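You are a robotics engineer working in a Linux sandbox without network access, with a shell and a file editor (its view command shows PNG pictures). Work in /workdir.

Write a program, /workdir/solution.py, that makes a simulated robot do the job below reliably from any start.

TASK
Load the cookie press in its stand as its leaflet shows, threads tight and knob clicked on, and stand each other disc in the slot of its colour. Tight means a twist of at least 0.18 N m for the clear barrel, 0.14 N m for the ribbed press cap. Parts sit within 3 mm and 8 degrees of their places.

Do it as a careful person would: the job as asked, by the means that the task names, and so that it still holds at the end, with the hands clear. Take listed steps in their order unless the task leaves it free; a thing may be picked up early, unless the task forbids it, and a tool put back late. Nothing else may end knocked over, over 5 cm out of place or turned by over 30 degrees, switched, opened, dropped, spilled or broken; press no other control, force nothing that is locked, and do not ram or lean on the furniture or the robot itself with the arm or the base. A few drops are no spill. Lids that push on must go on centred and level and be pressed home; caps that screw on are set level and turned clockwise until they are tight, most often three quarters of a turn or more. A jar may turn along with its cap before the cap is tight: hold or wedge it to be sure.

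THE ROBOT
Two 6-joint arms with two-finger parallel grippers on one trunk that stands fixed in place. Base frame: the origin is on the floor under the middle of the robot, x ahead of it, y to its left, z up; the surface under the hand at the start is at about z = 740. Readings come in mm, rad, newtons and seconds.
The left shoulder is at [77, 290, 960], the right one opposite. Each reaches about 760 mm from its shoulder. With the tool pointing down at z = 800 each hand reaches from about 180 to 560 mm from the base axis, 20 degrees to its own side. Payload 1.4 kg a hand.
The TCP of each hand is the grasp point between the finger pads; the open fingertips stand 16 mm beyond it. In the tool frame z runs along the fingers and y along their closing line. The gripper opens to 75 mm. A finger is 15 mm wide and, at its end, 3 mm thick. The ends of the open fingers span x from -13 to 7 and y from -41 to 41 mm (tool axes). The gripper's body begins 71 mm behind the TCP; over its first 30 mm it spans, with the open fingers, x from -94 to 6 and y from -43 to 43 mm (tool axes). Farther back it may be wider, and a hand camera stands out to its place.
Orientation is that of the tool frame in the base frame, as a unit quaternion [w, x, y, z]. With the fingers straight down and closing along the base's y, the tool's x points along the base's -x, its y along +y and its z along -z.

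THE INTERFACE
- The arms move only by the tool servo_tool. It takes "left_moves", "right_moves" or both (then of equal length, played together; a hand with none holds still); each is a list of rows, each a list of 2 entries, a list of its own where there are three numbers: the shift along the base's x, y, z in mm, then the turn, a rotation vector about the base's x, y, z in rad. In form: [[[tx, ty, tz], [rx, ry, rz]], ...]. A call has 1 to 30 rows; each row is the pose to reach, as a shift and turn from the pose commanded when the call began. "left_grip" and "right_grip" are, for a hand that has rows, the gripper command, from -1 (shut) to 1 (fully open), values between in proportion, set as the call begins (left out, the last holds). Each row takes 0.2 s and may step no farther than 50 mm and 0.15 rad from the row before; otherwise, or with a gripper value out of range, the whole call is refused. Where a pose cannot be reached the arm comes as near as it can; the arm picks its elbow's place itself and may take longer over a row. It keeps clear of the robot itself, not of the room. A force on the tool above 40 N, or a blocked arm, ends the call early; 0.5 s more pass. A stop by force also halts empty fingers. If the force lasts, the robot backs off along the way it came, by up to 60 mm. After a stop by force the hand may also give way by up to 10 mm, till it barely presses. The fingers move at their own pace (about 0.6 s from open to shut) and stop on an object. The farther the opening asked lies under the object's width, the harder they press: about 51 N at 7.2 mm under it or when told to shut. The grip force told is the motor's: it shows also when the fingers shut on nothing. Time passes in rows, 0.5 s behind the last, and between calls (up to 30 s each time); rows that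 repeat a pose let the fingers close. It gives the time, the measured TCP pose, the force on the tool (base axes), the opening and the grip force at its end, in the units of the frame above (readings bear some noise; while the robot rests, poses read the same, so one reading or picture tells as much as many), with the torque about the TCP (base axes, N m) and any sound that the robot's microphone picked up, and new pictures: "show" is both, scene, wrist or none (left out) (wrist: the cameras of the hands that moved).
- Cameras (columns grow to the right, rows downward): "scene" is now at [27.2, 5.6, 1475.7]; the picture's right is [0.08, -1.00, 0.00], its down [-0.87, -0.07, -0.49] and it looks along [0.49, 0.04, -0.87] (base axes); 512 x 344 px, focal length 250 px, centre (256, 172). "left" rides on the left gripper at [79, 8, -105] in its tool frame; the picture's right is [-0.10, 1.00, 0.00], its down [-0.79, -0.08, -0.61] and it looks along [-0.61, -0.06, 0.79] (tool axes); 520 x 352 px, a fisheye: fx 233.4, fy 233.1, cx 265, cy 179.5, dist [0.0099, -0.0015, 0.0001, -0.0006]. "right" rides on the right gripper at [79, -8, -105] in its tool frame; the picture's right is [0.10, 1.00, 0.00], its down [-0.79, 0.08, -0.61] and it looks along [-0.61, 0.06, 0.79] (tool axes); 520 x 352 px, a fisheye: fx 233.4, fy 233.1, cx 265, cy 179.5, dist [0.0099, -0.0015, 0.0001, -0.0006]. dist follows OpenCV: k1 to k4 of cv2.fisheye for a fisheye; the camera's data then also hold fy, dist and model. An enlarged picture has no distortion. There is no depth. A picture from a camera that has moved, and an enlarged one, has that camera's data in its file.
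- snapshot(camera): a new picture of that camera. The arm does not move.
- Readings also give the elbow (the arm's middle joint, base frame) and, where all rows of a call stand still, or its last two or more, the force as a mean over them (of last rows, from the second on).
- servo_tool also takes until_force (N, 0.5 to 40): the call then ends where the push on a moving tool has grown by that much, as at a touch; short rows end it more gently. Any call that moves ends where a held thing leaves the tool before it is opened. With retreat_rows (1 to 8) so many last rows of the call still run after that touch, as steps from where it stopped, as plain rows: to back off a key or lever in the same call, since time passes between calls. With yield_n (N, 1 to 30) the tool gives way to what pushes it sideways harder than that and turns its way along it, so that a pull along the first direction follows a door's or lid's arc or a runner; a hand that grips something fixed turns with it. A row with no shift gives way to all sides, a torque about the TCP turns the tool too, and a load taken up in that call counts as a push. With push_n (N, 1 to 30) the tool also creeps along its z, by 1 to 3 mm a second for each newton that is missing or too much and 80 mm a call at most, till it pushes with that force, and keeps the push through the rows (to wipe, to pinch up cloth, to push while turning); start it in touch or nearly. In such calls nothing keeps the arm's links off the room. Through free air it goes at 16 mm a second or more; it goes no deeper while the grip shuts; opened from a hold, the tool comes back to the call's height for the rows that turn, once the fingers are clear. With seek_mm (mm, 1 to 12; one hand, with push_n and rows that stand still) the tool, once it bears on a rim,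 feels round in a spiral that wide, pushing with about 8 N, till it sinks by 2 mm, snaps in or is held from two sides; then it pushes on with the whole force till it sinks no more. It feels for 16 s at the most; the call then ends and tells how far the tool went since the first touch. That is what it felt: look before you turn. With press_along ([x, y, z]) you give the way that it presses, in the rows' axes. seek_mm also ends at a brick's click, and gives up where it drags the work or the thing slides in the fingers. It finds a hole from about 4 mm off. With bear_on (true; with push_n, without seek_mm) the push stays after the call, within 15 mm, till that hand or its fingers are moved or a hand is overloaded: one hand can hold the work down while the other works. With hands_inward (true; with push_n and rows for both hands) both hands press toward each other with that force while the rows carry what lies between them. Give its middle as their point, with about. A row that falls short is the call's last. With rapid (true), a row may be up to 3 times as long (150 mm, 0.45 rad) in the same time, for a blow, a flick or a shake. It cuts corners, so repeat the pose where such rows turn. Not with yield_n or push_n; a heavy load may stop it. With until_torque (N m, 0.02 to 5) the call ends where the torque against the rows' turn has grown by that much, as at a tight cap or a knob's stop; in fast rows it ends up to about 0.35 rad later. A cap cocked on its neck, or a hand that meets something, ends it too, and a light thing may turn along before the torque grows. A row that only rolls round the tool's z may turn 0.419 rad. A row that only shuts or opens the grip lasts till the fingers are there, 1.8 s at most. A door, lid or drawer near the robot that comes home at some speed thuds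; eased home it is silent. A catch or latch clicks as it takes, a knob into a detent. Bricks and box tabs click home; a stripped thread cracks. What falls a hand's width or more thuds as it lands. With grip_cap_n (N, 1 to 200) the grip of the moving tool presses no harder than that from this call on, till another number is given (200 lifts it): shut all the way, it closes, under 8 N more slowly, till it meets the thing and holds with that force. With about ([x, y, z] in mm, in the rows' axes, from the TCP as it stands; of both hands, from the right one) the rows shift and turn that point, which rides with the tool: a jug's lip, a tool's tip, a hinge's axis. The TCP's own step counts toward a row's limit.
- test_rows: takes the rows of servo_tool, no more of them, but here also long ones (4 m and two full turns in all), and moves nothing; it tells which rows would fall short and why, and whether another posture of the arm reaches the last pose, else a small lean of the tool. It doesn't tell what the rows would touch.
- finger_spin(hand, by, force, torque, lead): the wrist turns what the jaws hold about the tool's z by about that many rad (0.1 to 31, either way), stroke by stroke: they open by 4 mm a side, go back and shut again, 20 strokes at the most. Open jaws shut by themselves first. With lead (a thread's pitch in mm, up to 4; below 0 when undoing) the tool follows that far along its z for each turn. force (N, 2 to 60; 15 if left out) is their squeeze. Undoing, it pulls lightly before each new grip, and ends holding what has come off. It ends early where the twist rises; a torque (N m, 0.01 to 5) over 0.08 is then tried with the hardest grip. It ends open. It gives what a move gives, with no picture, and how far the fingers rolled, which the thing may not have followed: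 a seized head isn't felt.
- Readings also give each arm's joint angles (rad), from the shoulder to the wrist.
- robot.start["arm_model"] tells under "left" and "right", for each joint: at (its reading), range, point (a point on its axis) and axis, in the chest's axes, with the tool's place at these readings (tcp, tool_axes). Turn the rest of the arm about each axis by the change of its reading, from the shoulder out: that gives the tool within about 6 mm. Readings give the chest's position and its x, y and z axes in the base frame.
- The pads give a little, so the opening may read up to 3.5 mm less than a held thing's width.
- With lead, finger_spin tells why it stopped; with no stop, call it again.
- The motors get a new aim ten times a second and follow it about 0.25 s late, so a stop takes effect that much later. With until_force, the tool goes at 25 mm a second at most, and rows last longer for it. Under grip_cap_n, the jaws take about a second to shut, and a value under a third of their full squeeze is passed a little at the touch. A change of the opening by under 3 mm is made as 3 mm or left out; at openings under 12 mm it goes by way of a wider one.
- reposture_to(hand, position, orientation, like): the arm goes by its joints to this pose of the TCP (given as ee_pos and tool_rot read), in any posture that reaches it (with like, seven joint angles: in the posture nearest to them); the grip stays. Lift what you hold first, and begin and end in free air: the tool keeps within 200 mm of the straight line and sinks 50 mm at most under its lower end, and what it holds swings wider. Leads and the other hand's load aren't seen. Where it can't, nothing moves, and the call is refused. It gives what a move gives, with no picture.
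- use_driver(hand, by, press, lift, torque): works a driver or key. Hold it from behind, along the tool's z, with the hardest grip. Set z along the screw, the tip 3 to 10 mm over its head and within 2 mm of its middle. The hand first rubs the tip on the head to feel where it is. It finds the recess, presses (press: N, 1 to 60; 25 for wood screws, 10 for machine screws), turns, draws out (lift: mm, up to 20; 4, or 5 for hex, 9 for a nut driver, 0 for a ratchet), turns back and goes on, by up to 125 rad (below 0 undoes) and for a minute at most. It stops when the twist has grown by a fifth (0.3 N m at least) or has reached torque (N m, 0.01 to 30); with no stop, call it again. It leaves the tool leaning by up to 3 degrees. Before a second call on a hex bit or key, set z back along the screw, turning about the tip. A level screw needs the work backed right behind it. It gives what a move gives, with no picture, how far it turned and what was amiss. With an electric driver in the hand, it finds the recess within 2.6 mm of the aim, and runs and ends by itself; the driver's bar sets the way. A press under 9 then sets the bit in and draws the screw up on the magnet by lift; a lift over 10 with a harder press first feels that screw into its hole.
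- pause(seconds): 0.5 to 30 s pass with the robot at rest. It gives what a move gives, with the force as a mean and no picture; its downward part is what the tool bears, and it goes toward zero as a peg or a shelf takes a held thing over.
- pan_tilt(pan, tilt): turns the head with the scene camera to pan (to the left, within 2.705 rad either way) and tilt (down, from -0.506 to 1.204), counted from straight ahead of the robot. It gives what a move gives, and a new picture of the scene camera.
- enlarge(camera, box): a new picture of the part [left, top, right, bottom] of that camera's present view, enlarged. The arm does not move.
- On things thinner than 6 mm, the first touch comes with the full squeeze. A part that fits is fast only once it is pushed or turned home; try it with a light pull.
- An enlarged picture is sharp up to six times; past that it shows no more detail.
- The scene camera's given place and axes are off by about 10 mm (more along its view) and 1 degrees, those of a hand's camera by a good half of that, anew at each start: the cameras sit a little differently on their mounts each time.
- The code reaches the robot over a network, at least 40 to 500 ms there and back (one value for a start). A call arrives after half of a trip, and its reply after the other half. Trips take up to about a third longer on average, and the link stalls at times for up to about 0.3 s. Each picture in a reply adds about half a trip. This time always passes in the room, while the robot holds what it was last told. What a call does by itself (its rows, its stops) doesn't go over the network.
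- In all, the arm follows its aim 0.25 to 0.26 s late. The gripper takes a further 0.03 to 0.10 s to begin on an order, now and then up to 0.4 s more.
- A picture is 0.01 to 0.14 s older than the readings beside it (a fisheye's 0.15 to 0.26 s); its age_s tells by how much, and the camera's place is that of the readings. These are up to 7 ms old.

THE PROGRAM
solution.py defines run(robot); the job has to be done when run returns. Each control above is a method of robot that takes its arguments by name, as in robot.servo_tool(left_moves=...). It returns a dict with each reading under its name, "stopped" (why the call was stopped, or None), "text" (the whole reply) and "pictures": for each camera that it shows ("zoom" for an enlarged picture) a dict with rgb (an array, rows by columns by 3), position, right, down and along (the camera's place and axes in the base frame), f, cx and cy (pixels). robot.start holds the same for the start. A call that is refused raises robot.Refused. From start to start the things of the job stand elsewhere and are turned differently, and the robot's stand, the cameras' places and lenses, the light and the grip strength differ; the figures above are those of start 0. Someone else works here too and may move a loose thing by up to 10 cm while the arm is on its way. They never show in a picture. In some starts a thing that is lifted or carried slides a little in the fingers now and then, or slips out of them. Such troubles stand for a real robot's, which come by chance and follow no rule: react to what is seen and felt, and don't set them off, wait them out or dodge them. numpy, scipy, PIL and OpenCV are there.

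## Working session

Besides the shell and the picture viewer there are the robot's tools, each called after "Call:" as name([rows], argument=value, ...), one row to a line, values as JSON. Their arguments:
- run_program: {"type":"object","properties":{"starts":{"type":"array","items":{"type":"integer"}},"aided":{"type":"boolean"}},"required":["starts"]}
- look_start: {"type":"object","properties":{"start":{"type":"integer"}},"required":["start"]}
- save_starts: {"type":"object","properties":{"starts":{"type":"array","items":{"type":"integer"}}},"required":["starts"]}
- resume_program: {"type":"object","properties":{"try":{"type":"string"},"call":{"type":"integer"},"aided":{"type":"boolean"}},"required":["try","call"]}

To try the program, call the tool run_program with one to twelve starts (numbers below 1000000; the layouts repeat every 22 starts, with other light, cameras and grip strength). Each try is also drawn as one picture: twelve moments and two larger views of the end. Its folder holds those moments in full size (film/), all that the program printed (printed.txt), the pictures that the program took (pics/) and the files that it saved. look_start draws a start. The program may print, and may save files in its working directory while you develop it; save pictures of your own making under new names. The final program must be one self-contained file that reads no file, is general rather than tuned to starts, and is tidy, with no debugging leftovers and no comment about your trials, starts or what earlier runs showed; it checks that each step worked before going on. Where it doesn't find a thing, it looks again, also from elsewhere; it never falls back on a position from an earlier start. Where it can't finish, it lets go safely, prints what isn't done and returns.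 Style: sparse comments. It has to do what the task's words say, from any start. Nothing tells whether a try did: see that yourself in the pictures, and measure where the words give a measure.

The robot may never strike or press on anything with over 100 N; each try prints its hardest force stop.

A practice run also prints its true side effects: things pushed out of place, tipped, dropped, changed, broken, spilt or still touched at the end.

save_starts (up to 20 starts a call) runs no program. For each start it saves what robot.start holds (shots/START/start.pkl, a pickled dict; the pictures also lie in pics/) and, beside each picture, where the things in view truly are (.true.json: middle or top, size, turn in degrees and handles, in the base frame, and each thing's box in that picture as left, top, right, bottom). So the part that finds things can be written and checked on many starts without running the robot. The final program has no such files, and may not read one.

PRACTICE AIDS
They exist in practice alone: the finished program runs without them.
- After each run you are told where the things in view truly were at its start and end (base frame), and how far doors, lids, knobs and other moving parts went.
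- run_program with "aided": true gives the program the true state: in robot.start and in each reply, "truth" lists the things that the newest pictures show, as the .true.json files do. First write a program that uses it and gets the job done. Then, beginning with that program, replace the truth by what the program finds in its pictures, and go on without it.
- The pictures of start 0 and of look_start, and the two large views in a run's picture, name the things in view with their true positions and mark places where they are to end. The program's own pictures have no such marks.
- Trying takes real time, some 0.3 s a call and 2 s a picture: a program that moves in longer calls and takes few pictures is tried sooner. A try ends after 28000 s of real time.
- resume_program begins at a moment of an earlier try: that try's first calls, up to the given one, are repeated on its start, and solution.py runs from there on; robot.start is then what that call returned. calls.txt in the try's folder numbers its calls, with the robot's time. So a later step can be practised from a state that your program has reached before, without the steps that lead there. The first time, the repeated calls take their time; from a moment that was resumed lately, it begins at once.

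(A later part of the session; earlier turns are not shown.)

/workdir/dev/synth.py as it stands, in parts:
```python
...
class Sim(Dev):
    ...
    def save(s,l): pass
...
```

Call:
run_program(starts=[200,201,202,203,204,205,206,207,208,209,210,211])

```text
start 200: the program ran to its end; ended at 695 s after 407 calls; force stops 0; side effects: none; picture: runs/045_start200/film.png
truly, at the start (base frame, mm): slate press stand middle [457.0, -82.0, 755.0], turned -92.0 degrees; nozzle ring middle [632.0, -14.0, 750.0], turned 91.0 degrees; tree disc middle [419.0, 124.0, 759.0], turned -82.0 degrees; chilled dough log middle [478.0, -300.0, 765.0], turned 39.0 degrees; press piston middle [324.0, -203.0, 779.0], turned 142.0 degrees; star disc middle [573.0, -166.0, 769.0], turned -1.0 degrees; fish disc middle [573.0, -202.0, 769.0], turned -1.0 degrees; shell disc middle [574.0, -130.0, 769.0], turned -1.0 degrees; clear barrel middle [507.0, 128.0, 764.0], turned 61.0 degrees; ribbed press cap middle [559.0, -388.0, 748.0], turned -123.0 degrees; black palm knob middle [382.0, -283.0, 754.0], turned 31.0 degrees; disc rest middle [419.0, 124.0, 749.0], turned 98.0 degrees; dough coaster middle [425.0, -385.0, 742.0], turned 90.0 degrees; white disc holder middle [574.0, -148.0, 749.0], turned -91.0 degrees; purple lead middle [415.0, 370.0, 742.0]; purple round plug middle [513.0, 344.0, 746.0], turned -90.0 degrees
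truly, at the end (base frame, mm): slate press stand middle [457.0, -82.0, 755.0], turned -92.0 degrees; nozzle ring middle [461.0, 3.0, 772.0], turned 86.0 degrees; tree disc middle [461.0, 3.0, 770.0], turned -102.0 degrees; chilled dough log middle [461.0, 2.0, 797.0], turned 70.0 degrees; press piston middle [461.0, 3.0, 861.0], turned 167.0 degrees; star disc middle [456.0, -87.0, 772.0], turned -3.0 degrees; heart disc middle [457.0, -122.0, 772.0], turned 177.0 degrees; fish disc middle [455.0, -157.0, 772.0], turned 177.0 degrees; shell disc middle [454.0, -192.0, 772.0], turned 177.0 degrees; clear barrel middle [461.0, 3.0, 819.0], turned 60.0 degrees; ribbed press cap middle [461.0, 3.0, 864.0], turned -66.0 degrees; black palm knob middle [461.0, 3.0, 902.0], turned 73.0 degrees; blue lead middle [415.0, 486.0, 742.0]; dough coaster middle [425.0, -385.0, 742.0], turned 90.0 degrees; purple lead middle [415.0, 370.0, 742.0]

start 201: the program ran to its end; ended at 709 s after 381 calls; force stops 0; side effects: none; picture: runs/045_start201/film.png
truly, at the start (base frame, mm): slate press stand middle [459.0, 58.0, 755.0], turned -100.0 degrees; nozzle ring middle [291.0, 251.0, 750.0], turned -148.0 degrees; tree disc middle [394.0, 386.0, 759.0], turned -117.0 degrees; chilled dough log middle [488.0, -206.0, 765.0], turned -76.0 degrees; press piston middle [335.0, 103.0, 779.0], turned 54.0 degrees; star disc middle [591.0, 43.0, 769.0], turned 0.0 degrees; heart disc middle [591.0, 115.0, 769.0], turned 0.0 degrees; fish disc middle [590.0, 7.0, 769.0], turned 0.0 degrees; shell disc middle [591.0, 79.0, 769.0], turned 0.0 degrees; clear barrel middle [518.0, 286.0, 764.0], turned 176.0 degrees; ribbed press cap middle [312.0, -11.0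, 748.0], turned 163.0 degrees; black palm knob middle [380.0, -157.0, 754.0], turned 125.0 degrees; dough coaster middle [375.0, -235.0, 742.0], turned 90.0 degrees; disc rest middle [394.0, 386.0, 749.0], turned 63.0 degrees; white disc holder middle [591.0, 61.0, 749.0], turned -90.0 degrees
truly, at the end (base frame, mm): slate press stand middle [460.0, 58.0, 755.0], turned -100.0 degrees; nozzle ring middle [475.0, 141.0, 772.0], turned -102.0 degrees; tree disc middle [474.0, 141.0, 770.0], turned -100.0 degrees; chilled dough log middle [475.0, 140.0, 797.0], turned -60.0 degrees; press piston middle [475.0, 141.0, 861.0], turned 56.0 degrees; star disc middle [460.0, 52.0, 772.0], turned 169.0 degrees; heart disc middle [453.0, 18.0, 772.0], turned 170.0 degrees; fish disc middle [446.0, -16.0, 772.0], turned 170.0 degrees; shell disc middle [439.0, -50.0, 772.0], turned 170.0 degrees; clear barrel middle [475.0, 141.0, 819.0], turned 51.0 degrees; ribbed press cap middle [475.0, 141.0, 864.0], turned 180.0 degrees; black palm knob middle [475.0, 141.0, 902.0], turned 158.0 degrees; purple lead middle [365.0, 520.0, 742.0]; disc rest middle [394.0, 386.0, 749.0], turned 63.0 degrees; blue lead middle [365.0, 636.0, 742.0]; dough coaster middle [375.0, -235.0, 742.0], turned 90.0 degrees

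start 202: the program ran to its end; ended at 731 s after 421 calls; force stops 0; side effects: none; picture: runs/045_start202/film.png
truly, at the start (base frame, mm): slate press stand middle [428.0, 141.0, 755.0], turned -96.0 degrees; nozzle ring middle [547.0, 339.0, 750.0], turned -162.0 degrees; tree disc middle [298.0, 457.0, 759.0], turned -105.0 degrees; chilled dough log middle [591.0, -206.0, 765.0], turned 87.0 degrees; press piston middle [492.0, -167.0, 779.0], turned -165.0 degrees; star disc middle [560.0, 125.0, 769.0], turned -6.0 degrees; heart disc middle [568.0, 196.0, 769.0], turned -6.0 degrees; fish disc middle [557.0, 89.0, 769.0], turned -6.0 degrees; shell disc middle [564.0, 160.0, 769.0], turned -6.0 degrees; clear barrel middle [423.0, 359.0, 764.0], turned -77.0 degrees; ribbed press cap middle [297.0, 101.0, 748.0], turned 68.0 degrees; black palm knob middle [407.0, -55.0, 754.0], turned -91.0 degrees; dough coaster middle [325.0, -185.0, 742.0], turned 90.0 degrees; disc rest middle [298.0, 457.0, 749.0], turned 75.0 degrees; white disc holder middle [562.0, 143.0, 749.0], turned -96.0 degrees
truly, at the end (base frame, mm): slate press stand middle [428.0, 141.0, 755.0], turned -96.0 degrees; nozzle ring middle [438.0, 226.0, 772.0], turned 143.0 degrees; tree disc middle [437.0, 226.0, 770.0], turned -144.0 degrees; chilled dough log middle [439.0, 226.0, 797.0], turned 143.0 degrees; press piston middle [438.0, 226.0, 861.0], turned -127.0 degrees; star disc middle [427.0, 136.0, 772.0], turned -6.0 degrees; heart disc middle [425.0, 102.0, 772.0], turned 174.0 degrees; fish disc middle [419.0, 67.0, 772.0], turned 174.0 degrees; shell disc middle [416.0, 32.0, 772.0], turned 174.0 degrees; clear barrel middle [438.0,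 226.0, 819.0], turned -92.0 degrees; ribbed press cap middle [438.0, 226.0, 864.0], turned 105.0 degrees; black palm knob middle [438.0, 226.0, 902.0], turned -52.0 degrees; disc rest middle [298.0, 457.0, 749.0], turned 75.0 degrees; purple lead middle [315.0, 570.0, 742.0]; blue lead middle [314.0, 686.0, 742.0]; purple round plug middle [412.0, 544.0, 746.0], turned -90.0 degrees

start 203: the program ran to its end; ended at 637 s after 374 calls; force stops 0; side effects: none; picture: runs/045_start203/film.png
truly, at the start (base frame, mm): slate press stand middle [381.0, -48.0, 755.0], turned -91.0 degrees; nozzle ring middle [280.0, 126.0, 750.0], turned -89.0 degrees; tree disc middle [270.0, 215.0, 759.0], turned -114.0 degrees; chilled dough log middle [432.0, -299.0, 765.0], turned 83.0 degrees; press piston middle [253.0, -225.0, 779.0], turned -10.0 degrees; star disc middle [528.0, -96.0, 769.0], turned 12.0 degrees; heart disc middle [514.0, -26.0, 769.0], turned 12.0 degrees; fish disc middle [536.0, -132.0, 769.0], turned 12.0 degrees; shell disc middle [521.0, -61.0, 769.0], turned 12.0 degrees; clear barrel middle [553.0, 131.0, 764.0], turned -106.0 degrees; ribbed press cap middle [235.0, -43.0, 748.0], turned 53.0 degrees; black palm knob middle [252.0, -412.0, 754.0], turned 73.0 degrees; disc rest middle [270.0, 215.0, 749.0], turned 66.0 degrees; dough coaster middle [325.0, -385.0, 742.0], turned 90.0 degrees; white disc holder middle [525.0, -79.0, 749.0], turned -78.0 degrees; purple lead middle [315.0, 370.0, 742.0]
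truly, at the end (base frame, mm): slate press stand middle [381.0, -47.0, 755.0], turned -91.0 degrees; nozzle ring middle [382.0, 38.0, 772.0], turned -93.0 degrees; tree disc middle [382.0, 38.0, 770.0], turned -116.0 degrees; chilled dough log middle [382.0, 38.0, 797.0], turned 138.0 degrees; press piston middle [383.0, 38.0, 861.0], turned -41.0 degrees; star disc middle [381.0, -53.0, 772.0], turned -1.0 degrees; heart disc middle [381.0, -88.0, 772.0], turned 179.0 degrees; fish disc middle [378.0, -122.0, 772.0], turned 179.0 degrees; shell disc middle [380.0, -158.0, 772.0], turned 179.0 degrees; clear barrel middle [382.0, 38.0, 819.0], turned 91.0 degrees; ribbed press cap middle [382.0, 38.0, 864.0], turned -23.0 degrees; black palm knob middle [383.0, 38.0, 902.0], turned -152.0 degrees; blue lead middle [315.0, 486.0, 742.0]; purple lead middle [315.0, 370.0, 742.0]; dough coaster middle [325.0, -385.0, 742.0], turned 90.0 degrees; disc rest middle [270.0, 215.0, 749.0], turned 66.0 degrees

start 204: the program ran to its end; ended at 644 s after 378 calls; force stops 0; side effects: none; picture: runs/045_start204/film.png
truly, at the start (base frame, mm): slate press stand middle [448.0, -150.0, 755.0], turned -93.0 degrees; nozzle ring middle [324.0, -14.0, 750.0], turned 34.0 degrees; tree disc middle [350.0, 206.0, 759.0], turned -116.0 degrees; chilled dough log middle [320.0, -195.0, 765.0], turned -165.0 degrees; press piston middle [341.0, -303.0, 779.0], turned -100.0 degrees; star disc middle [581.0, -178.0, 769.0], turned 7.0 degrees; heart disc middle [572.0, -106.0, 769.0], turned 7.0 degrees; fish disc middle [586.0, -214.0, 769.0], turned 7.0 degrees; clear barrel middle [472.0, 122.0, 764.0], turned 169.0 degrees; ribbed press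 cap middle [477.0, -403.0, 748.0], turned -170.0 degrees; black palm knob middle [616.0, -412.0, 754.0], turned 51.0 degrees; disc rest middle [350.0, 206.0, 749.0], turned 64.0 degrees; purple lead middle [365.0, 320.0, 742.0]; purple round plug middle [463.0, 294.0, 746.0], turned -90.0 degrees; dough coaster middle [375.0, -435.0, 742.0], turned 90.0 degrees; white disc holder middle [579.0, -160.0, 749.0], turned -83.0 degrees
truly, at the end (base frame, mm): slate press stand middle [448.0, -150.0, 755.0], turned -93.0 degrees; nozzle ring middle [453.0, -65.0, 772.0], turned 25.0 degrees; chilled dough log middle [452.0, -65.0, 797.0], turned -169.0 degrees; press piston middle [453.0, -65.0, 861.0], turned -75.0 degrees; star disc middle [447.0, -155.0, 772.0], turned -3.0 degrees; heart disc middle [447.0, -190.0, 772.0], turned 177.0 degrees; fish disc middle [445.0, -225.0, 772.0], turned 177.0 degrees; shell disc middle [441.0, -260.0, 772.0], turned 177.0 degrees; clear barrel middle [453.0, -65.0, 819.0], turned -78.0 degrees; ribbed press cap middle [453.0, -65.0, 864.0], turned -131.0 degrees; black palm knob middle [453.0, -65.0, 902.0], turned 91.0 degrees; dough coaster middle [375.0, -435.0, 742.0], turned 90.0 degrees; blue lead middle [365.0, 436.0, 742.0]; purple lead middle [365.0, 320.0, 742.0]; blue flat plug middle [462.0, 462.0, 745.0], turned -90.0 degrees

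start 205: the program ran to its end; ended at 740 s after 414 calls; force stops 0; side effects: none; picture: runs/045_start205/film.png
truly, at the start (base frame, mm): slate press stand middle [399.0, 39.0, 755.0], turned -87.0 degrees; nozzle ring middle [273.0, 59.0, 750.0], turned -146.0 degrees; tree disc middle [369.0, 247.0, 759.0], turned -127.0 degrees; chilled dough log middle [396.0, -309.0, 765.0], turned 180.0 degrees; press piston middle [238.0, -211.0, 779.0], turned 96.0 degrees; star disc middle [516.0, -30.0, 769.0], turned -7.0 degrees; heart disc middle [525.0, 41.0, 769.0], turned -7.0 degrees; fish disc middle [512.0, -66.0, 769.0], turned -7.0 degrees; shell disc middle [521.0, 6.0, 769.0], turned -7.0 degrees; clear barrel middle [572.0, 159.0, 764.0], turned 86.0 degrees; ribbed press cap middle [432.0, -159.0, 748.0], turned -163.0 degrees; black palm knob middle [349.0, -186.0, 754.0], turned 140.0 degrees; disc rest middle [369.0, 247.0, 749.0], turned 53.0 degrees; dough coaster middle [325.0, -285.0, 742.0], turned 90.0 degrees; white disc holder middle [519.0, -12.0, 749.0], turned -97.0 degrees; purple round plug middle [413.0, 444.0, 746.0], turned -90.0 degrees
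truly, at the end (base frame, mm): slate press stand middle [400.0, 39.0, 755.0], turned -87.0 degrees; nozzle ring middle [395.0, 124.0, 772.0], turned -148.0 degrees; tree disc middle [395.0, 124.0, 770.0], turned -140.0 degrees; chilled dough log middle [395.0, 124.0, 797.0], turned -118.0 degrees; press piston middle [395.0, 123.0, 861.0], turned 168.0 degrees; star disc middle [401.0, 34.0, 772.0], turned -175.0 degrees; heart disc middle [403.0, -1.0, 772.0], turned -177.0 degrees; fish disc middle [405.0, -36.0, 772.0], turned 177.0 degrees; shell disc middle [407.0, -71.0, 772.0], turned -176.0 degrees; clear barrel middle [395.0, 124.0, 819.0], turned 99.0 degrees; ribbed press cap middle [395.0, 124.0, 864.0], turned -133.0 degrees; black palm knob middle [395.0, 123.0, 902.0], turned 173.0 degrees; purple lead middle [315.0, 470.0, 742.0]; blue lead middle [315.0, 586.0, 742.0]; dough coaster middle [325.0, -285.0, 742.0], turned 90.0 degrees; purple round plug middle [413.0, 444.0, 746.0], turned -90.0 degrees

start 206: the program ran to its end; ended at 655 s after 397 calls; force stops 0; side effects: none; picture: runs/045_start206/film.png
truly, at the start (base frame, mm): slate press stand middle [402.0, -28.0, 755.0], turned 92.0 degrees; nozzle ring middle [505.0, 122.0, 750.0], turned -96.0 degrees; tree disc middle [288.0, 109.0, 759.0], turned -83.0 degrees; chilled dough log middle [416.0, -438.0, 765.0], turned -139.0 degrees; press piston middle [331.0, -212.0, 779.0], turned -116.0 degrees; star disc middle [523.0, -51.0, 769.0], turned 0.0 degrees; heart disc middle [523.0, 21.0, 769.0], turned 0.0 degrees; fish disc middle [523.0, -87.0, 769.0], turned 0.0 degrees; shell disc middle [523.0, -15.0, 769.0], turned 0.0 degrees; clear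 barrel middle [467.0, 206.0, 764.0], turned -156.0 degrees; ribbed press cap middle [288.0, -82.0, 748.0], turned -96.0 degrees; black palm knob middle [497.0, -326.0, 754.0], turned 33.0 degrees; disc rest middle [288.0, 109.0, 749.0], turned 97.0 degrees; dough coaster middle [325.0, -385.0, 742.0], turned 90.0 degrees; white disc holder middle [523.0, -33.0, 749.0], turned -90.0 degrees; purple round plug middle [413.0, 344.0, 746.0], turned -90.0 degrees
truly, at the end (base frame, mm): slate press stand middle [402.0, -28.0, 755.0], turned 92.0 degrees; nozzle ring middle [405.0, -113.0, 772.0], turned -150.0 degrees; tree disc middle [405.0, -112.0, 770.0], turned -100.0 degrees; chilled dough log middle [405.0, -113.0, 797.0], turned -92.0 degrees; press piston middle [405.0, -113.0, 861.0], turned -115.0 degrees; star disc middle [401.0, -23.0, 772.0], turned 2.0 degrees; heart disc middle [402.0, 13.0, 772.0], turned -178.0 degrees; fish disc middle [399.0, 47.0, 772.0], turned -178.0 degrees; shell disc middle [400.0, 82.0, 772.0], turned -178.0 degrees; clear barrel middle [405.0, -113.0, 819.0], turned 5.0 degrees; ribbed press cap middle [405.0, -113.0, 864.0], turned -140.0 degrees; black palm knob middle [405.0, -113.0, 902.0], turned 50.0 degrees; blue lead middle [315.0, 486.0, 742.0]; purple lead middle [315.0, 370.0, 742.0]; dough coaster middle [325.0, -385.0, 742.0], turned 90.0 degrees; blue round plug middle [413.0, 460.0, 746.0], turned -90.0 degrees

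start 207: the program ran to its end; ended at 807 s after 425 calls; force stops 0; side effects: none; picture: runs/045_start207/film.png
truly, at the start (base frame, mm): slate press stand middle [457.0, 56.0, 755.0], turned 53.0 degrees; nozzle ring middle [515.0, 260.0, 750.0], turned -94.0 degrees; tree disc middle [425.0, 320.0, 759.0], turned -90.0 degrees; chilled dough log middle [355.0, -309.0, 765.0], turned 148.0 degrees; press piston middle [467.0, -130.0, 779.0], turned -165.0 degrees; star disc middle [632.0, 40.0, 769.0], turned 3.0 degrees; heart disc middle [628.0, 112.0, 769.0], turned 3.0 degrees; fish disc middle [634.0, 4.0, 769.0], turned 3.0 degrees; shell disc middle [630.0, 76.0, 769.0], turned 3.0 degrees; clear barrel middle [338.0, 333.0, 764.0], turned 54.0 degrees; ribbed press cap middle [588.0, -275.0, 748.0], turned 38.0 degrees; black palm knob middle [634.0, -126.0, 754.0], turned -167.0 degrees; disc rest middle [425.0, 320.0, 749.0], turned 90.0 degrees; dough coaster middle [425.0, -285.0, 742.0], turned 90.0 degrees; white disc holder middle [631.0, 58.0, 749.0], turned -87.0 degrees; purple lead middle [415.0, 470.0, 742.0]
truly, at the end (base frame, mm): slate press stand middle [457.0, 56.0, 755.0], turned 53.0 degrees; nozzle ring middle [406.0, -12.0, 772.0], turned -129.0 degrees; tree disc middle [406.0, -11.0, 770.0], turned -36.0 degrees; chilled dough log middle [406.0, -12.0, 797.0], turned -161.0 degrees; press piston middle [407.0, -12.0, 861.0], turned -159.0 degrees; star disc middle [461.0, 59.0, 772.0], turned 142.0 degrees; heart disc middle [481.0, 88.0, 772.0], turned 143.0 degrees; fish disc middle [503.0, 115.0, 772.0], turned 143.0 degrees; shell disc middle [525.0, 143.0, 772.0], turned 143.0 degrees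; clear barrel middle [406.0, -12.0, 819.0], turned 167.0 degrees; ribbed press cap middle [406.0, -12.0, 864.0], turned 73.0 degrees; black palm knob middle [407.0, -12.0, 902.0], turned -145.0 degrees; purple lead middle [415.0, 470.0, 742.0]; blue lead middle [414.0, 586.0, 742.0]; disc rest middle [425.0, 320.0, 749.0], turned 90.0 degrees; dough coaster middle [425.0, -285.0, 742.0], turned 90.0 degrees

start 208: the program ran to its end; ended at 741 s after 394 calls; force stops 0; side effects: none; picture: runs/045_start208/film.png
truly, at the start (base frame, mm): slate press stand middle [410.0, 39.0, 755.0], turned -91.0 degrees; nozzle ring middle [304.0, 357.0, 750.0], turned -7.0 degrees; tree disc middle [407.0, 366.0, 759.0], turned -98.0 degrees; chilled dough log middle [588.0, -306.0, 765.0], turned 82.0 degrees; press piston middle [263.0, -206.0, 779.0], turned -161.0 degrees; star disc middle [534.0, 14.0, 769.0], turned 6.0 degrees; heart disc middle [526.0, 86.0, 769.0], turned 6.0 degrees; fish disc middle [538.0, -21.0, 769.0], turned 6.0 degrees; shell disc middle [530.0, 50.0, 769.0], turned 6.0 degrees; clear barrel middle [461.0, 241.0, 764.0], turned 160.0 degrees; ribbed press cap middle [276.0, -37.0, 748.0], turned 133.0 degrees; black palm knob middle [441.0, -179.0, 754.0], turned 65.0 degrees; dough coaster middle [325.0, -285.0, 742.0], turned 90.0 degrees; white disc holder middle [532.0, 32.0, 749.0], turned -84.0 degrees; disc rest middle [407.0, 366.0, 749.0], turned 82.0 degrees; purple round plug middle [413.0, 444.0, 746.0], turned -90.0 degrees
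truly, at the end (base frame, mm): slate press stand middle [410.0, 39.0, 755.0], turned -91.0 degrees; nozzle ring middle [412.0, 124.0, 772.0], turned -32.0 degrees; tree disc middle [412.0, 124.0, 770.0], turned -101.0 degrees; chilled dough log middle [412.0, 124.0, 797.0], turned 124.0 degrees; press piston middle [412.0, 124.0, 861.0], turned -119.0 degrees; star disc middle [411.0, 33.0, 772.0], turned 179.0 degrees; heart disc middle [409.0, -1.0, 772.0], turned 179.0 degrees; fish disc middle [410.0, -37.0, 772.0], turned 179.0 degrees; shell disc middle [409.0, -71.0, 772.0], turned 179.0 degrees; clear barrel middle [412.0, 124.0, 819.0], turned 47.0 degrees; ribbed press cap middle [412.0, 124.0, 864.0], turned 160.0 degrees; black palm knob middle [412.0, 124.0, 902.0], turned 93.0 degrees; purple lead middle [315.0, 470.0, 742.0]; blue lead middle [315.0, 586.0, 742.0]; dough coaster middle [325.0, -285.0, 742.0], turned 90.0 degrees; purple round plug middle [413.0, 444.0, 746.0], turned -90.0 degrees

start 209: the program ran to its end; ended at 792 s after 462 calls; force stops 0; side effects: none; picture: runs/045_start209/film.png
truly, at the start (base frame, mm): slate press stand middle [400.0, -14.0, 755.0], turned -135.0 degrees; nozzle ring middle [571.0, 244.0, 750.0], turned 99.0 degrees; tree disc middle [389.0, 244.0, 759.0], turned -88.0 degrees; chilled dough log middle [306.0, -340.0, 765.0], turned 178.0 degrees; press piston middle [360.0, -190.0, 779.0], turned -35.0 degrees; star disc middle [593.0, -12.0, 769.0], turned -7.0 degrees; heart disc middle [602.0, 60.0, 769.0], turned -7.0 degrees; fish disc middle [588.0, -48.0, 769.0], turned -7.0 degrees; shell disc middle [597.0, 24.0, 769.0], turned -7.0 degrees; clear barrel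 middle [399.0, 350.0, 765.0], turned -4.0 degrees; ribbed press cap middle [460.0, -227.0, 748.0], turned -50.0 degrees; black palm knob middle [551.0, -262.0, 754.0], turned 33.0 degrees; disc rest middle [389.0, 244.0, 749.0], turned 92.0 degrees; dough coaster middle [375.0, -335.0, 742.0], turned 90.0 degrees; white disc holder middle [595.0, 6.0, 749.0], turned -97.0 degrees; purple lead middle [365.0, 420.0, 742.0]
truly, at the end (base frame, mm): slate press stand middle [401.0, -14.0, 755.0], turned -135.0 degrees; nozzle ring middle [461.0, 46.0, 772.0], turned 44.0 degrees; tree disc middle [461.0, 46.0, 770.0], turned -106.0 degrees; chilled dough log middle [461.0, 47.0, 797.0], turned -92.0 degrees; press piston middle [461.0, 47.0, 861.0], turned -6.0 degrees; star disc middle [397.0, -18.0, 772.0], turned 134.0 degrees; heart disc middle [373.0, -42.0, 772.0], turned 135.0 degrees; fish disc middle [348.0, -68.0, 772.0], turned 135.0 degrees; shell disc middle [323.0, -92.0, 772.0], turned 135.0 degrees; clear barrel middle [461.0, 46.0, 819.0], turned 122.0 degrees; ribbed press cap middle [461.0, 46.0, 864.0], turned -22.0 degrees; black palm knob middle [461.0, 47.0, 902.0], turned 79.0 degrees; purple lead middle [365.0, 421.0, 742.0]; blue lead middle [364.0, 536.0, 742.0]; dough coaster middle [375.0, -335.0, 742.0], turned 90.0 degrees; purple flat plug middle [462.0, 446.0, 745.0], turned -90.0 degrees

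start 210: the program ran to its end; ended at 645 s after 373 calls; force stops 0; side effects: none; picture: runs/045_start210/film.png
truly, at the start (base frame, mm): slate press stand middle [343.0, -40.0, 755.0], turned 97.0 degrees; nozzle ring middle [536.0, 163.0, 750.0], turned -5.0 degrees; tree disc middle [367.0, 222.0, 759.0], turned -109.0 degrees; chilled dough log middle [428.0, -226.0, 765.0], turned 101.0 degrees; press piston middle [587.0, -268.0, 779.0], turned -39.0 degrees; star disc middle [490.0, 11.0, 769.0], turned 11.0 degrees; heart disc middle [476.0, 82.0, 769.0], turned 11.0 degrees; fish disc middle [497.0, -24.0, 769.0], turned 11.0 degrees; shell disc middle [483.0, 47.0, 769.0], turned 11.0 degrees; clear barrel middle [604.0, 39.0, 764.0], turned 169.0 degrees; ribbed press cap middle [465.0, -147.0, 748.0], turned 63.0 degrees; black palm knob middle [305.0, -257.0, 754.0], turned -166.0 degrees; disc rest middle [367.0, 222.0, 749.0], turned 71.0 degrees; white disc holder middle [487.0, 29.0, 749.0], turned -79.0 degrees; dough coaster middle [375.0, -385.0, 742.0], turned 90.0 degrees; purple lead middle [365.0, 370.0, 742.0]
truly, at the end (base frame, mm): slate press stand middle [343.0, -40.0, 755.0], turned 97.0 degrees; nozzle ring middle [354.0, -125.0, 772.0], turned -25.0 degrees; tree disc middle [354.0, -124.0, 770.0], turned -150.0 degrees; chilled dough log middle [353.0, -126.0, 797.0], turned 119.0 degrees; star disc middle [343.0, -36.0, 772.0], turned 7.0 degrees; heart disc middle [339.0, -1.0, 772.0], turned -173.0 degrees; fish disc middle [333.0, 34.0, 772.0], turned -173.0 degrees; shell disc middle [330.0, 69.0, 772.0], turned -173.0 degrees; clear barrel middle [354.0, -125.0, 819.0], turned -6.0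 degrees; ribbed press cap middle [354.0, -125.0, 864.0], turned 82.0 degrees; black palm knob middle [354.0, -125.0, 902.0], turned -144.0 degrees; blue lead middle [365.0, 486.0, 742.0]; purple lead middle [365.0, 370.0, 742.0]; dough coaster middle [375.0, -385.0, 742.0], turned 90.0 degrees; blue round plug middle [463.0, 460.0, 746.0], turned -90.0 degrees; blue flat plug middle [462.0, 512.0, 745.0], turned -90.0 degrees

start 211: the program ran to its end; ended at 745 s after 392 calls; force stops 0; side effects: none; picture: runs/045_start211/film.png
truly, at the start (base frame, mm): slate press stand middle [421.0, -9.0, 755.0], turned -83.0 degrees; nozzle ring middle [285.0, 311.0, 750.0], turned -60.0 degrees; tree disc middle [274.0, 199.0, 759.0], turned -59.0 degrees; chilled dough log middle [466.0, -194.0, 765.0], turned -77.0 degrees; press piston middle [610.0, -347.0, 779.0], turned -67.0 degrees; star disc middle [548.0, -115.0, 769.0], turned 1.0 degrees; heart disc middle [546.0, -43.0, 769.0], turned 1.0 degrees; fish disc middle [549.0, -151.0, 769.0], turned 1.0 degrees; shell disc middle [547.0, -79.0, 769.0], turned 1.0 degrees; clear barrel middle [438.0, 252.0, 764.0], turned -16.0 degrees; ribbed press cap middle [267.0, -108.0, 748.0], turned 33.0 degrees; black palm knob middle [291.0, -193.0, 754.0], turned -16.0 degrees; disc rest middle [274.0, 199.0, 749.0], turned 121.0 degrees; purple round plug middle [413.0, 394.0, 746.0], turned -90.0 degrees; purple lead middle [315.0, 420.0, 742.0]; dough coaster middle [325.0, -335.0, 742.0], turned 90.0 degrees
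truly, at the end (base frame, mm): slate press stand middle [422.0, -9.0, 755.0], turned -83.0 degrees; nozzle ring middle [411.0, 76.0, 772.0], turned -145.0 degrees; tree disc middle [412.0, 76.0, 770.0], turned -70.0 degrees; chilled dough log middle [412.0, 75.0, 797.0], turned -77.0 degrees; press piston middle [411.0, 75.0, 861.0], turned -18.0 degrees; heart disc middle [427.0, -49.0, 772.0], turned -173.0 degrees; fish disc middle [430.0, -83.0, 772.0], turned -173.0 degrees; shell disc middle [436.0, -118.0, 772.0], turned -173.0 degrees; clear barrel middle [411.0, 76.0, 819.0], turned 134.0 degrees; ribbed press cap middle [411.0, 76.0, 864.0], turned 67.0 degrees; black palm knob middle [411.0, 75.0, 902.0], turned 5.0 degrees; purple lead middle [315.0, 420.0, 742.0]; blue lead middle [314.0, 536.0, 742.0]; dough coaster middle [325.0, -335.0, 742.0], turned 90.0 degrees; blue round plug middle [413.0, 510.0, 746.0], turned -90.0 degrees; purple flat plug middle [412.0, 446.0, 745.0], turned -90.0 degrees
```

```bash
cd /workdir && . dev/env && for s in $(seq 200 211); do echo -n "$s: [$(cat runs/045_start$s/printed.txt | head -3 | cut -c1-150)] "; done; echo; ls runs/045_start211 runs/045_start211/film; tail -5 runs/045_start211/calls.txt | cut -c1-200; python3 -c "
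from PIL import Image
print(Image.open('runs/045_start211/film.png').size)"
```

```text
200: [] 201: [] 202: [] 203: [] 204: [] 205: [] 206: [] 207: [] 208: [] 209: [] 210: [] 211: [] 
runs/045_start211:
calls.txt
film
film.png
pics
printed.txt
solution.py

runs/045_start211/film:
00_0s.png
01_28s.png
02_68s.png
03_92s.png
04_119s.png
05_164s.png
06_230s.png
07_303s.png
08_380s.png
09_481s.png
10_658s.png
11_745s.png
388 737.5 s servo_tool
389 738.7 s servo_tool
390 740.5 s servo_tool
391 740.8 s enlarge
392 745.3 s servo_tool
(1280, 1000)
```

View /workdir/runs/045_start211/film.png

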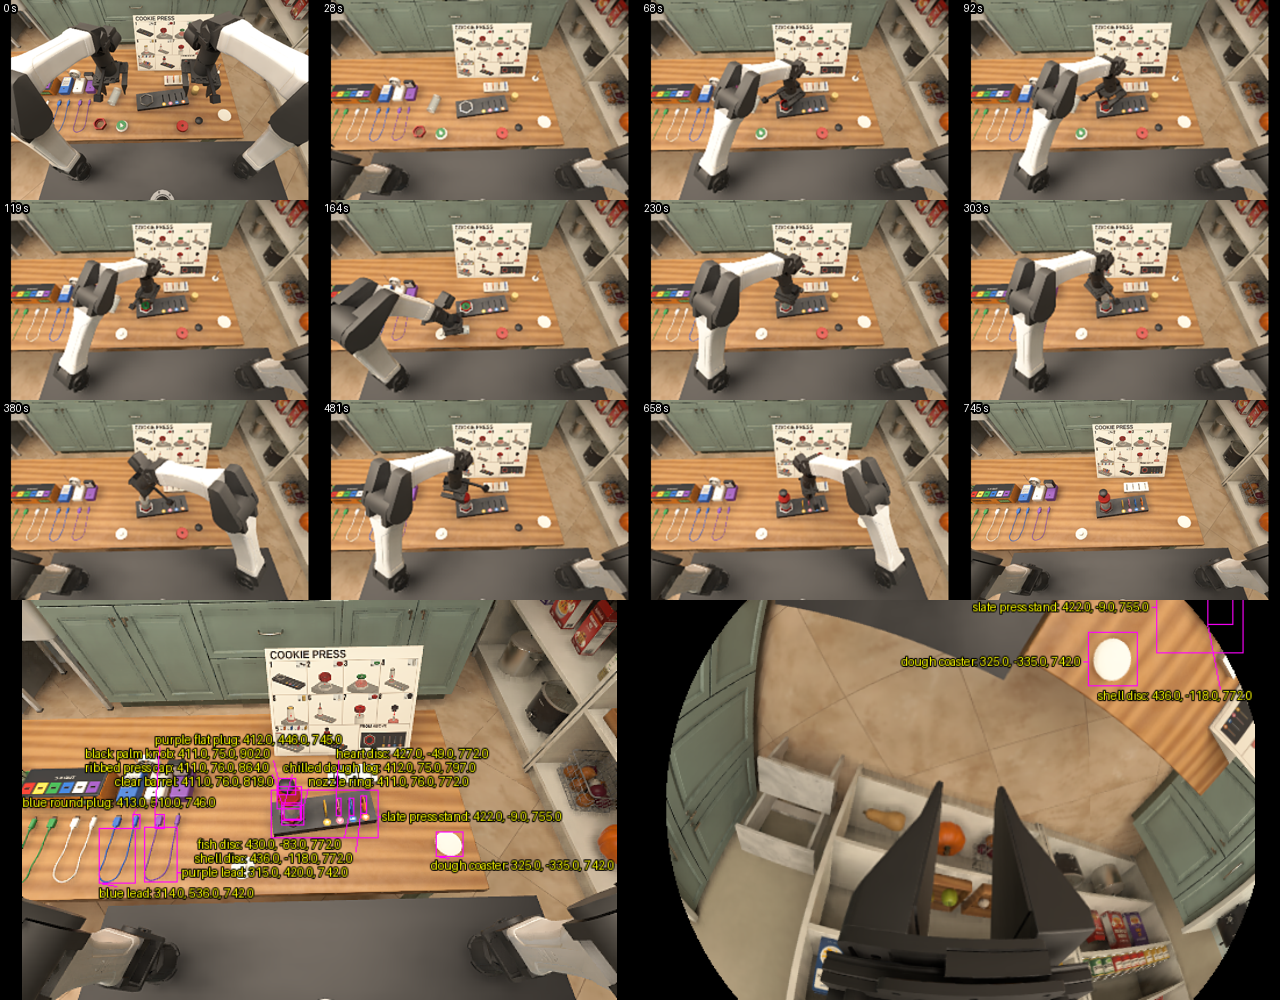

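```bash
cd /workdir && . dev/env && ls runs/045_start211/pics | tail -6 && python3 - <<'E'
import glob
from PIL import Image, ImageDraw
ims=[]
for s in range(200,212):
    f=sorted(g for g in glob.glob(f'runs/045_start{s}/pics/*.png'))[-1]
    im=Image.open(f).convert('RGB'); print(s,f,im.size)
    im.thumbnail((400,330)); ImageDraw.Draw(im).text((4,4),str(s),fill=(255,255,0)); ims.append(im)
W=Image.new('RGB',(1600,990))
for i,im in enumerate(ims): W.paste(im,(400*(i%4),330*(i//4)))
W.save('/tmp/a.png')
E
```

```text
426_zoom.json
426_zoom.png
428_zoom.json
428_zoom.png
438_zoom.json
438_zoom.png
200 runs/045_start200/pics/450_zoom.png (520, 520)
201 runs/045_start201/pics/428_zoom.png (520, 520)
202 runs/045_start202/pics/467_zoom.png (520, 520)
203 runs/045_start203/pics/418_zoom.png (520, 520)
204 runs/045_start204/pics/423_zoom.png (520, 520)
205 runs/045_start205/pics/461_zoom.png (520, 520)
206 runs/045_start206/pics/442_zoom.png (520, 520)
207 runs/045_start207/pics/471_zoom.png (520, 520)
208 runs/045_start208/pics/440_zoom.png (520, 520)
209 runs/045_start209/pics/511_zoom.png (520, 520)
210 runs/045_start210/pics/417_zoom.png (520, 520)
211 runs/045_start211/pics/438_zoom.png (520, 520)
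```

View /tmp/a.png

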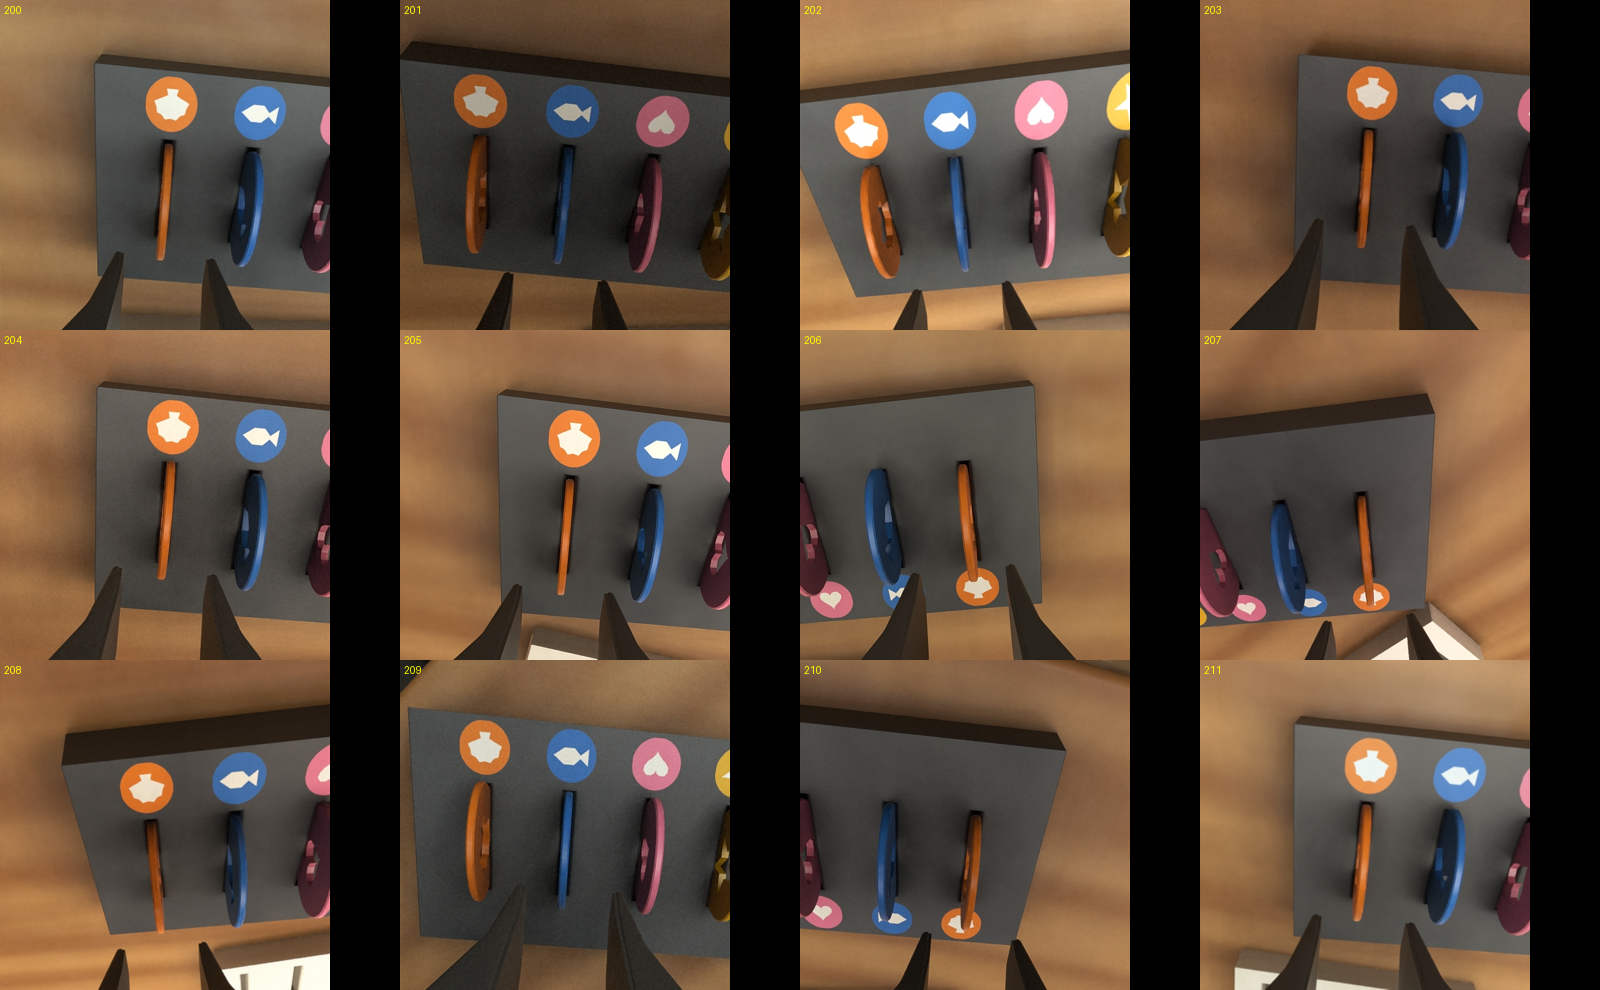

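```bash
cd /workdir && . dev/env && python3 - <<'E'
import glob
from PIL import Image, ImageDraw
def sheet(s, lo, hi, out):
    fs=sorted(glob.glob(f'runs/045_start{s}/pics/*_zoom.png'))
    fs=[f for f in fs if lo<=int(f.split('/')[-1][:3])<=hi]
    return fs
rows=[(211,sheet(211,340,440,0)),(210,sheet(210,180,270,0)),(204,sheet(204,60,130,0))]
W=Image.new('RGB',(1600,1200))
for r,(s,fs) in enumerate(rows):
    print(s,len(fs))
    fs=fs[:16] if s!=211 else fs[-16:]
    for i,f in enumerate(fs):
        im=Image.open(f).convert('RGB'); im.thumbnail((200,200)); ImageDraw.Draw(im).text((4,4),f'{s} '+f.split('/')[-1][:3],fill=(255,255,0))
        W.paste(im,(200*(i%8),400*r+200*(i//8)))
W.save('/tmp/a.png')
E
```

```text
211 15
210 12
204 14
```

View /tmp/a.png

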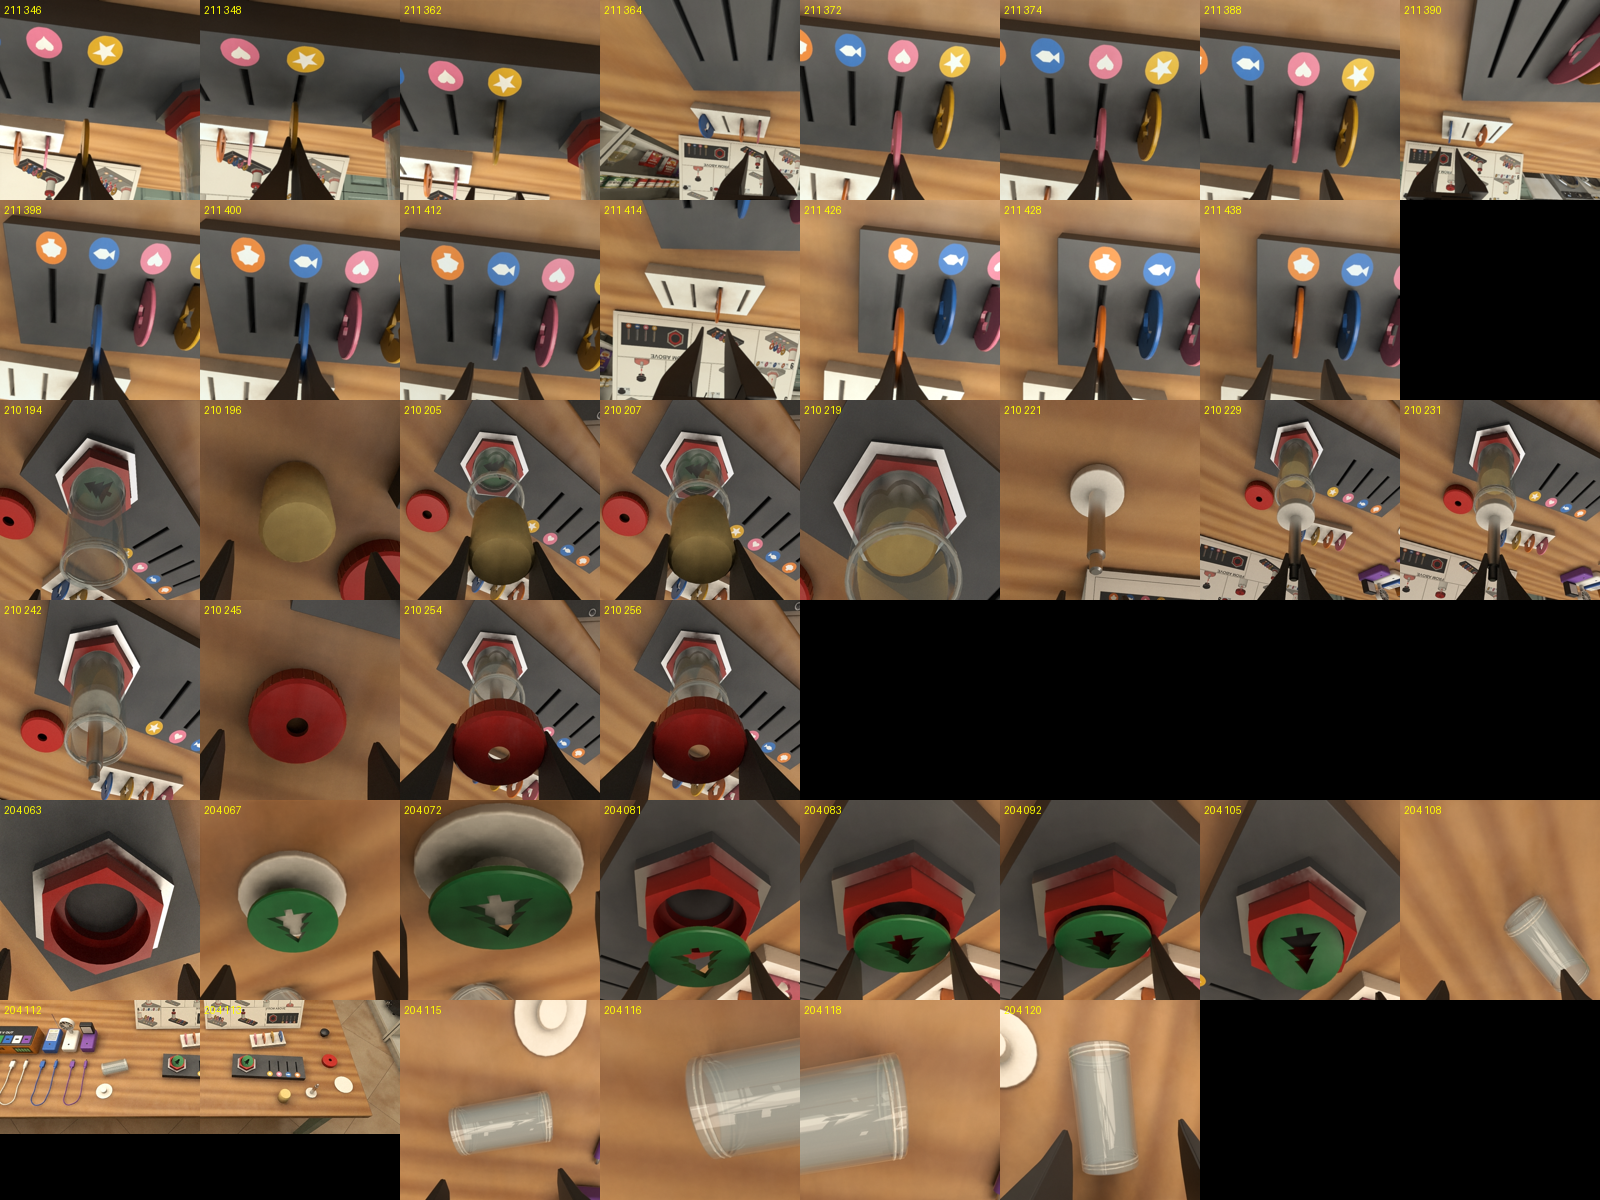

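```bash
cd /workdir && . dev/env && python3 - <<'E'
import glob
from PIL import Image, ImageDraw
fs=sorted(glob.glob('runs/045_start204/pics/*_zoom.png'))
fs=[f for f in fs if int(f.split('/')[-1][:3]) in (92,105) or 121<=int(f.split('/')[-1][:3])<=240]
print([f[-12:-9] for f in fs])
W=Image.new('RGB',(1600,1200))
for i,f in enumerate(fs[:12]):
    im=Image.open(f).convert('RGB'); im.thumbnail((400,400)); ImageDraw.Draw(im).text((4,4),f.split('/')[-1][:3],fill=(255,255,0))
    W.paste(im,(400*(i%4),400*(i//4)))
W.save('/tmp/a.png')
E
```

```text
['092', '105', '132', '142', '152', '154', '192', '194', '202', '204', '216', '218', '227', '229', '238']
```

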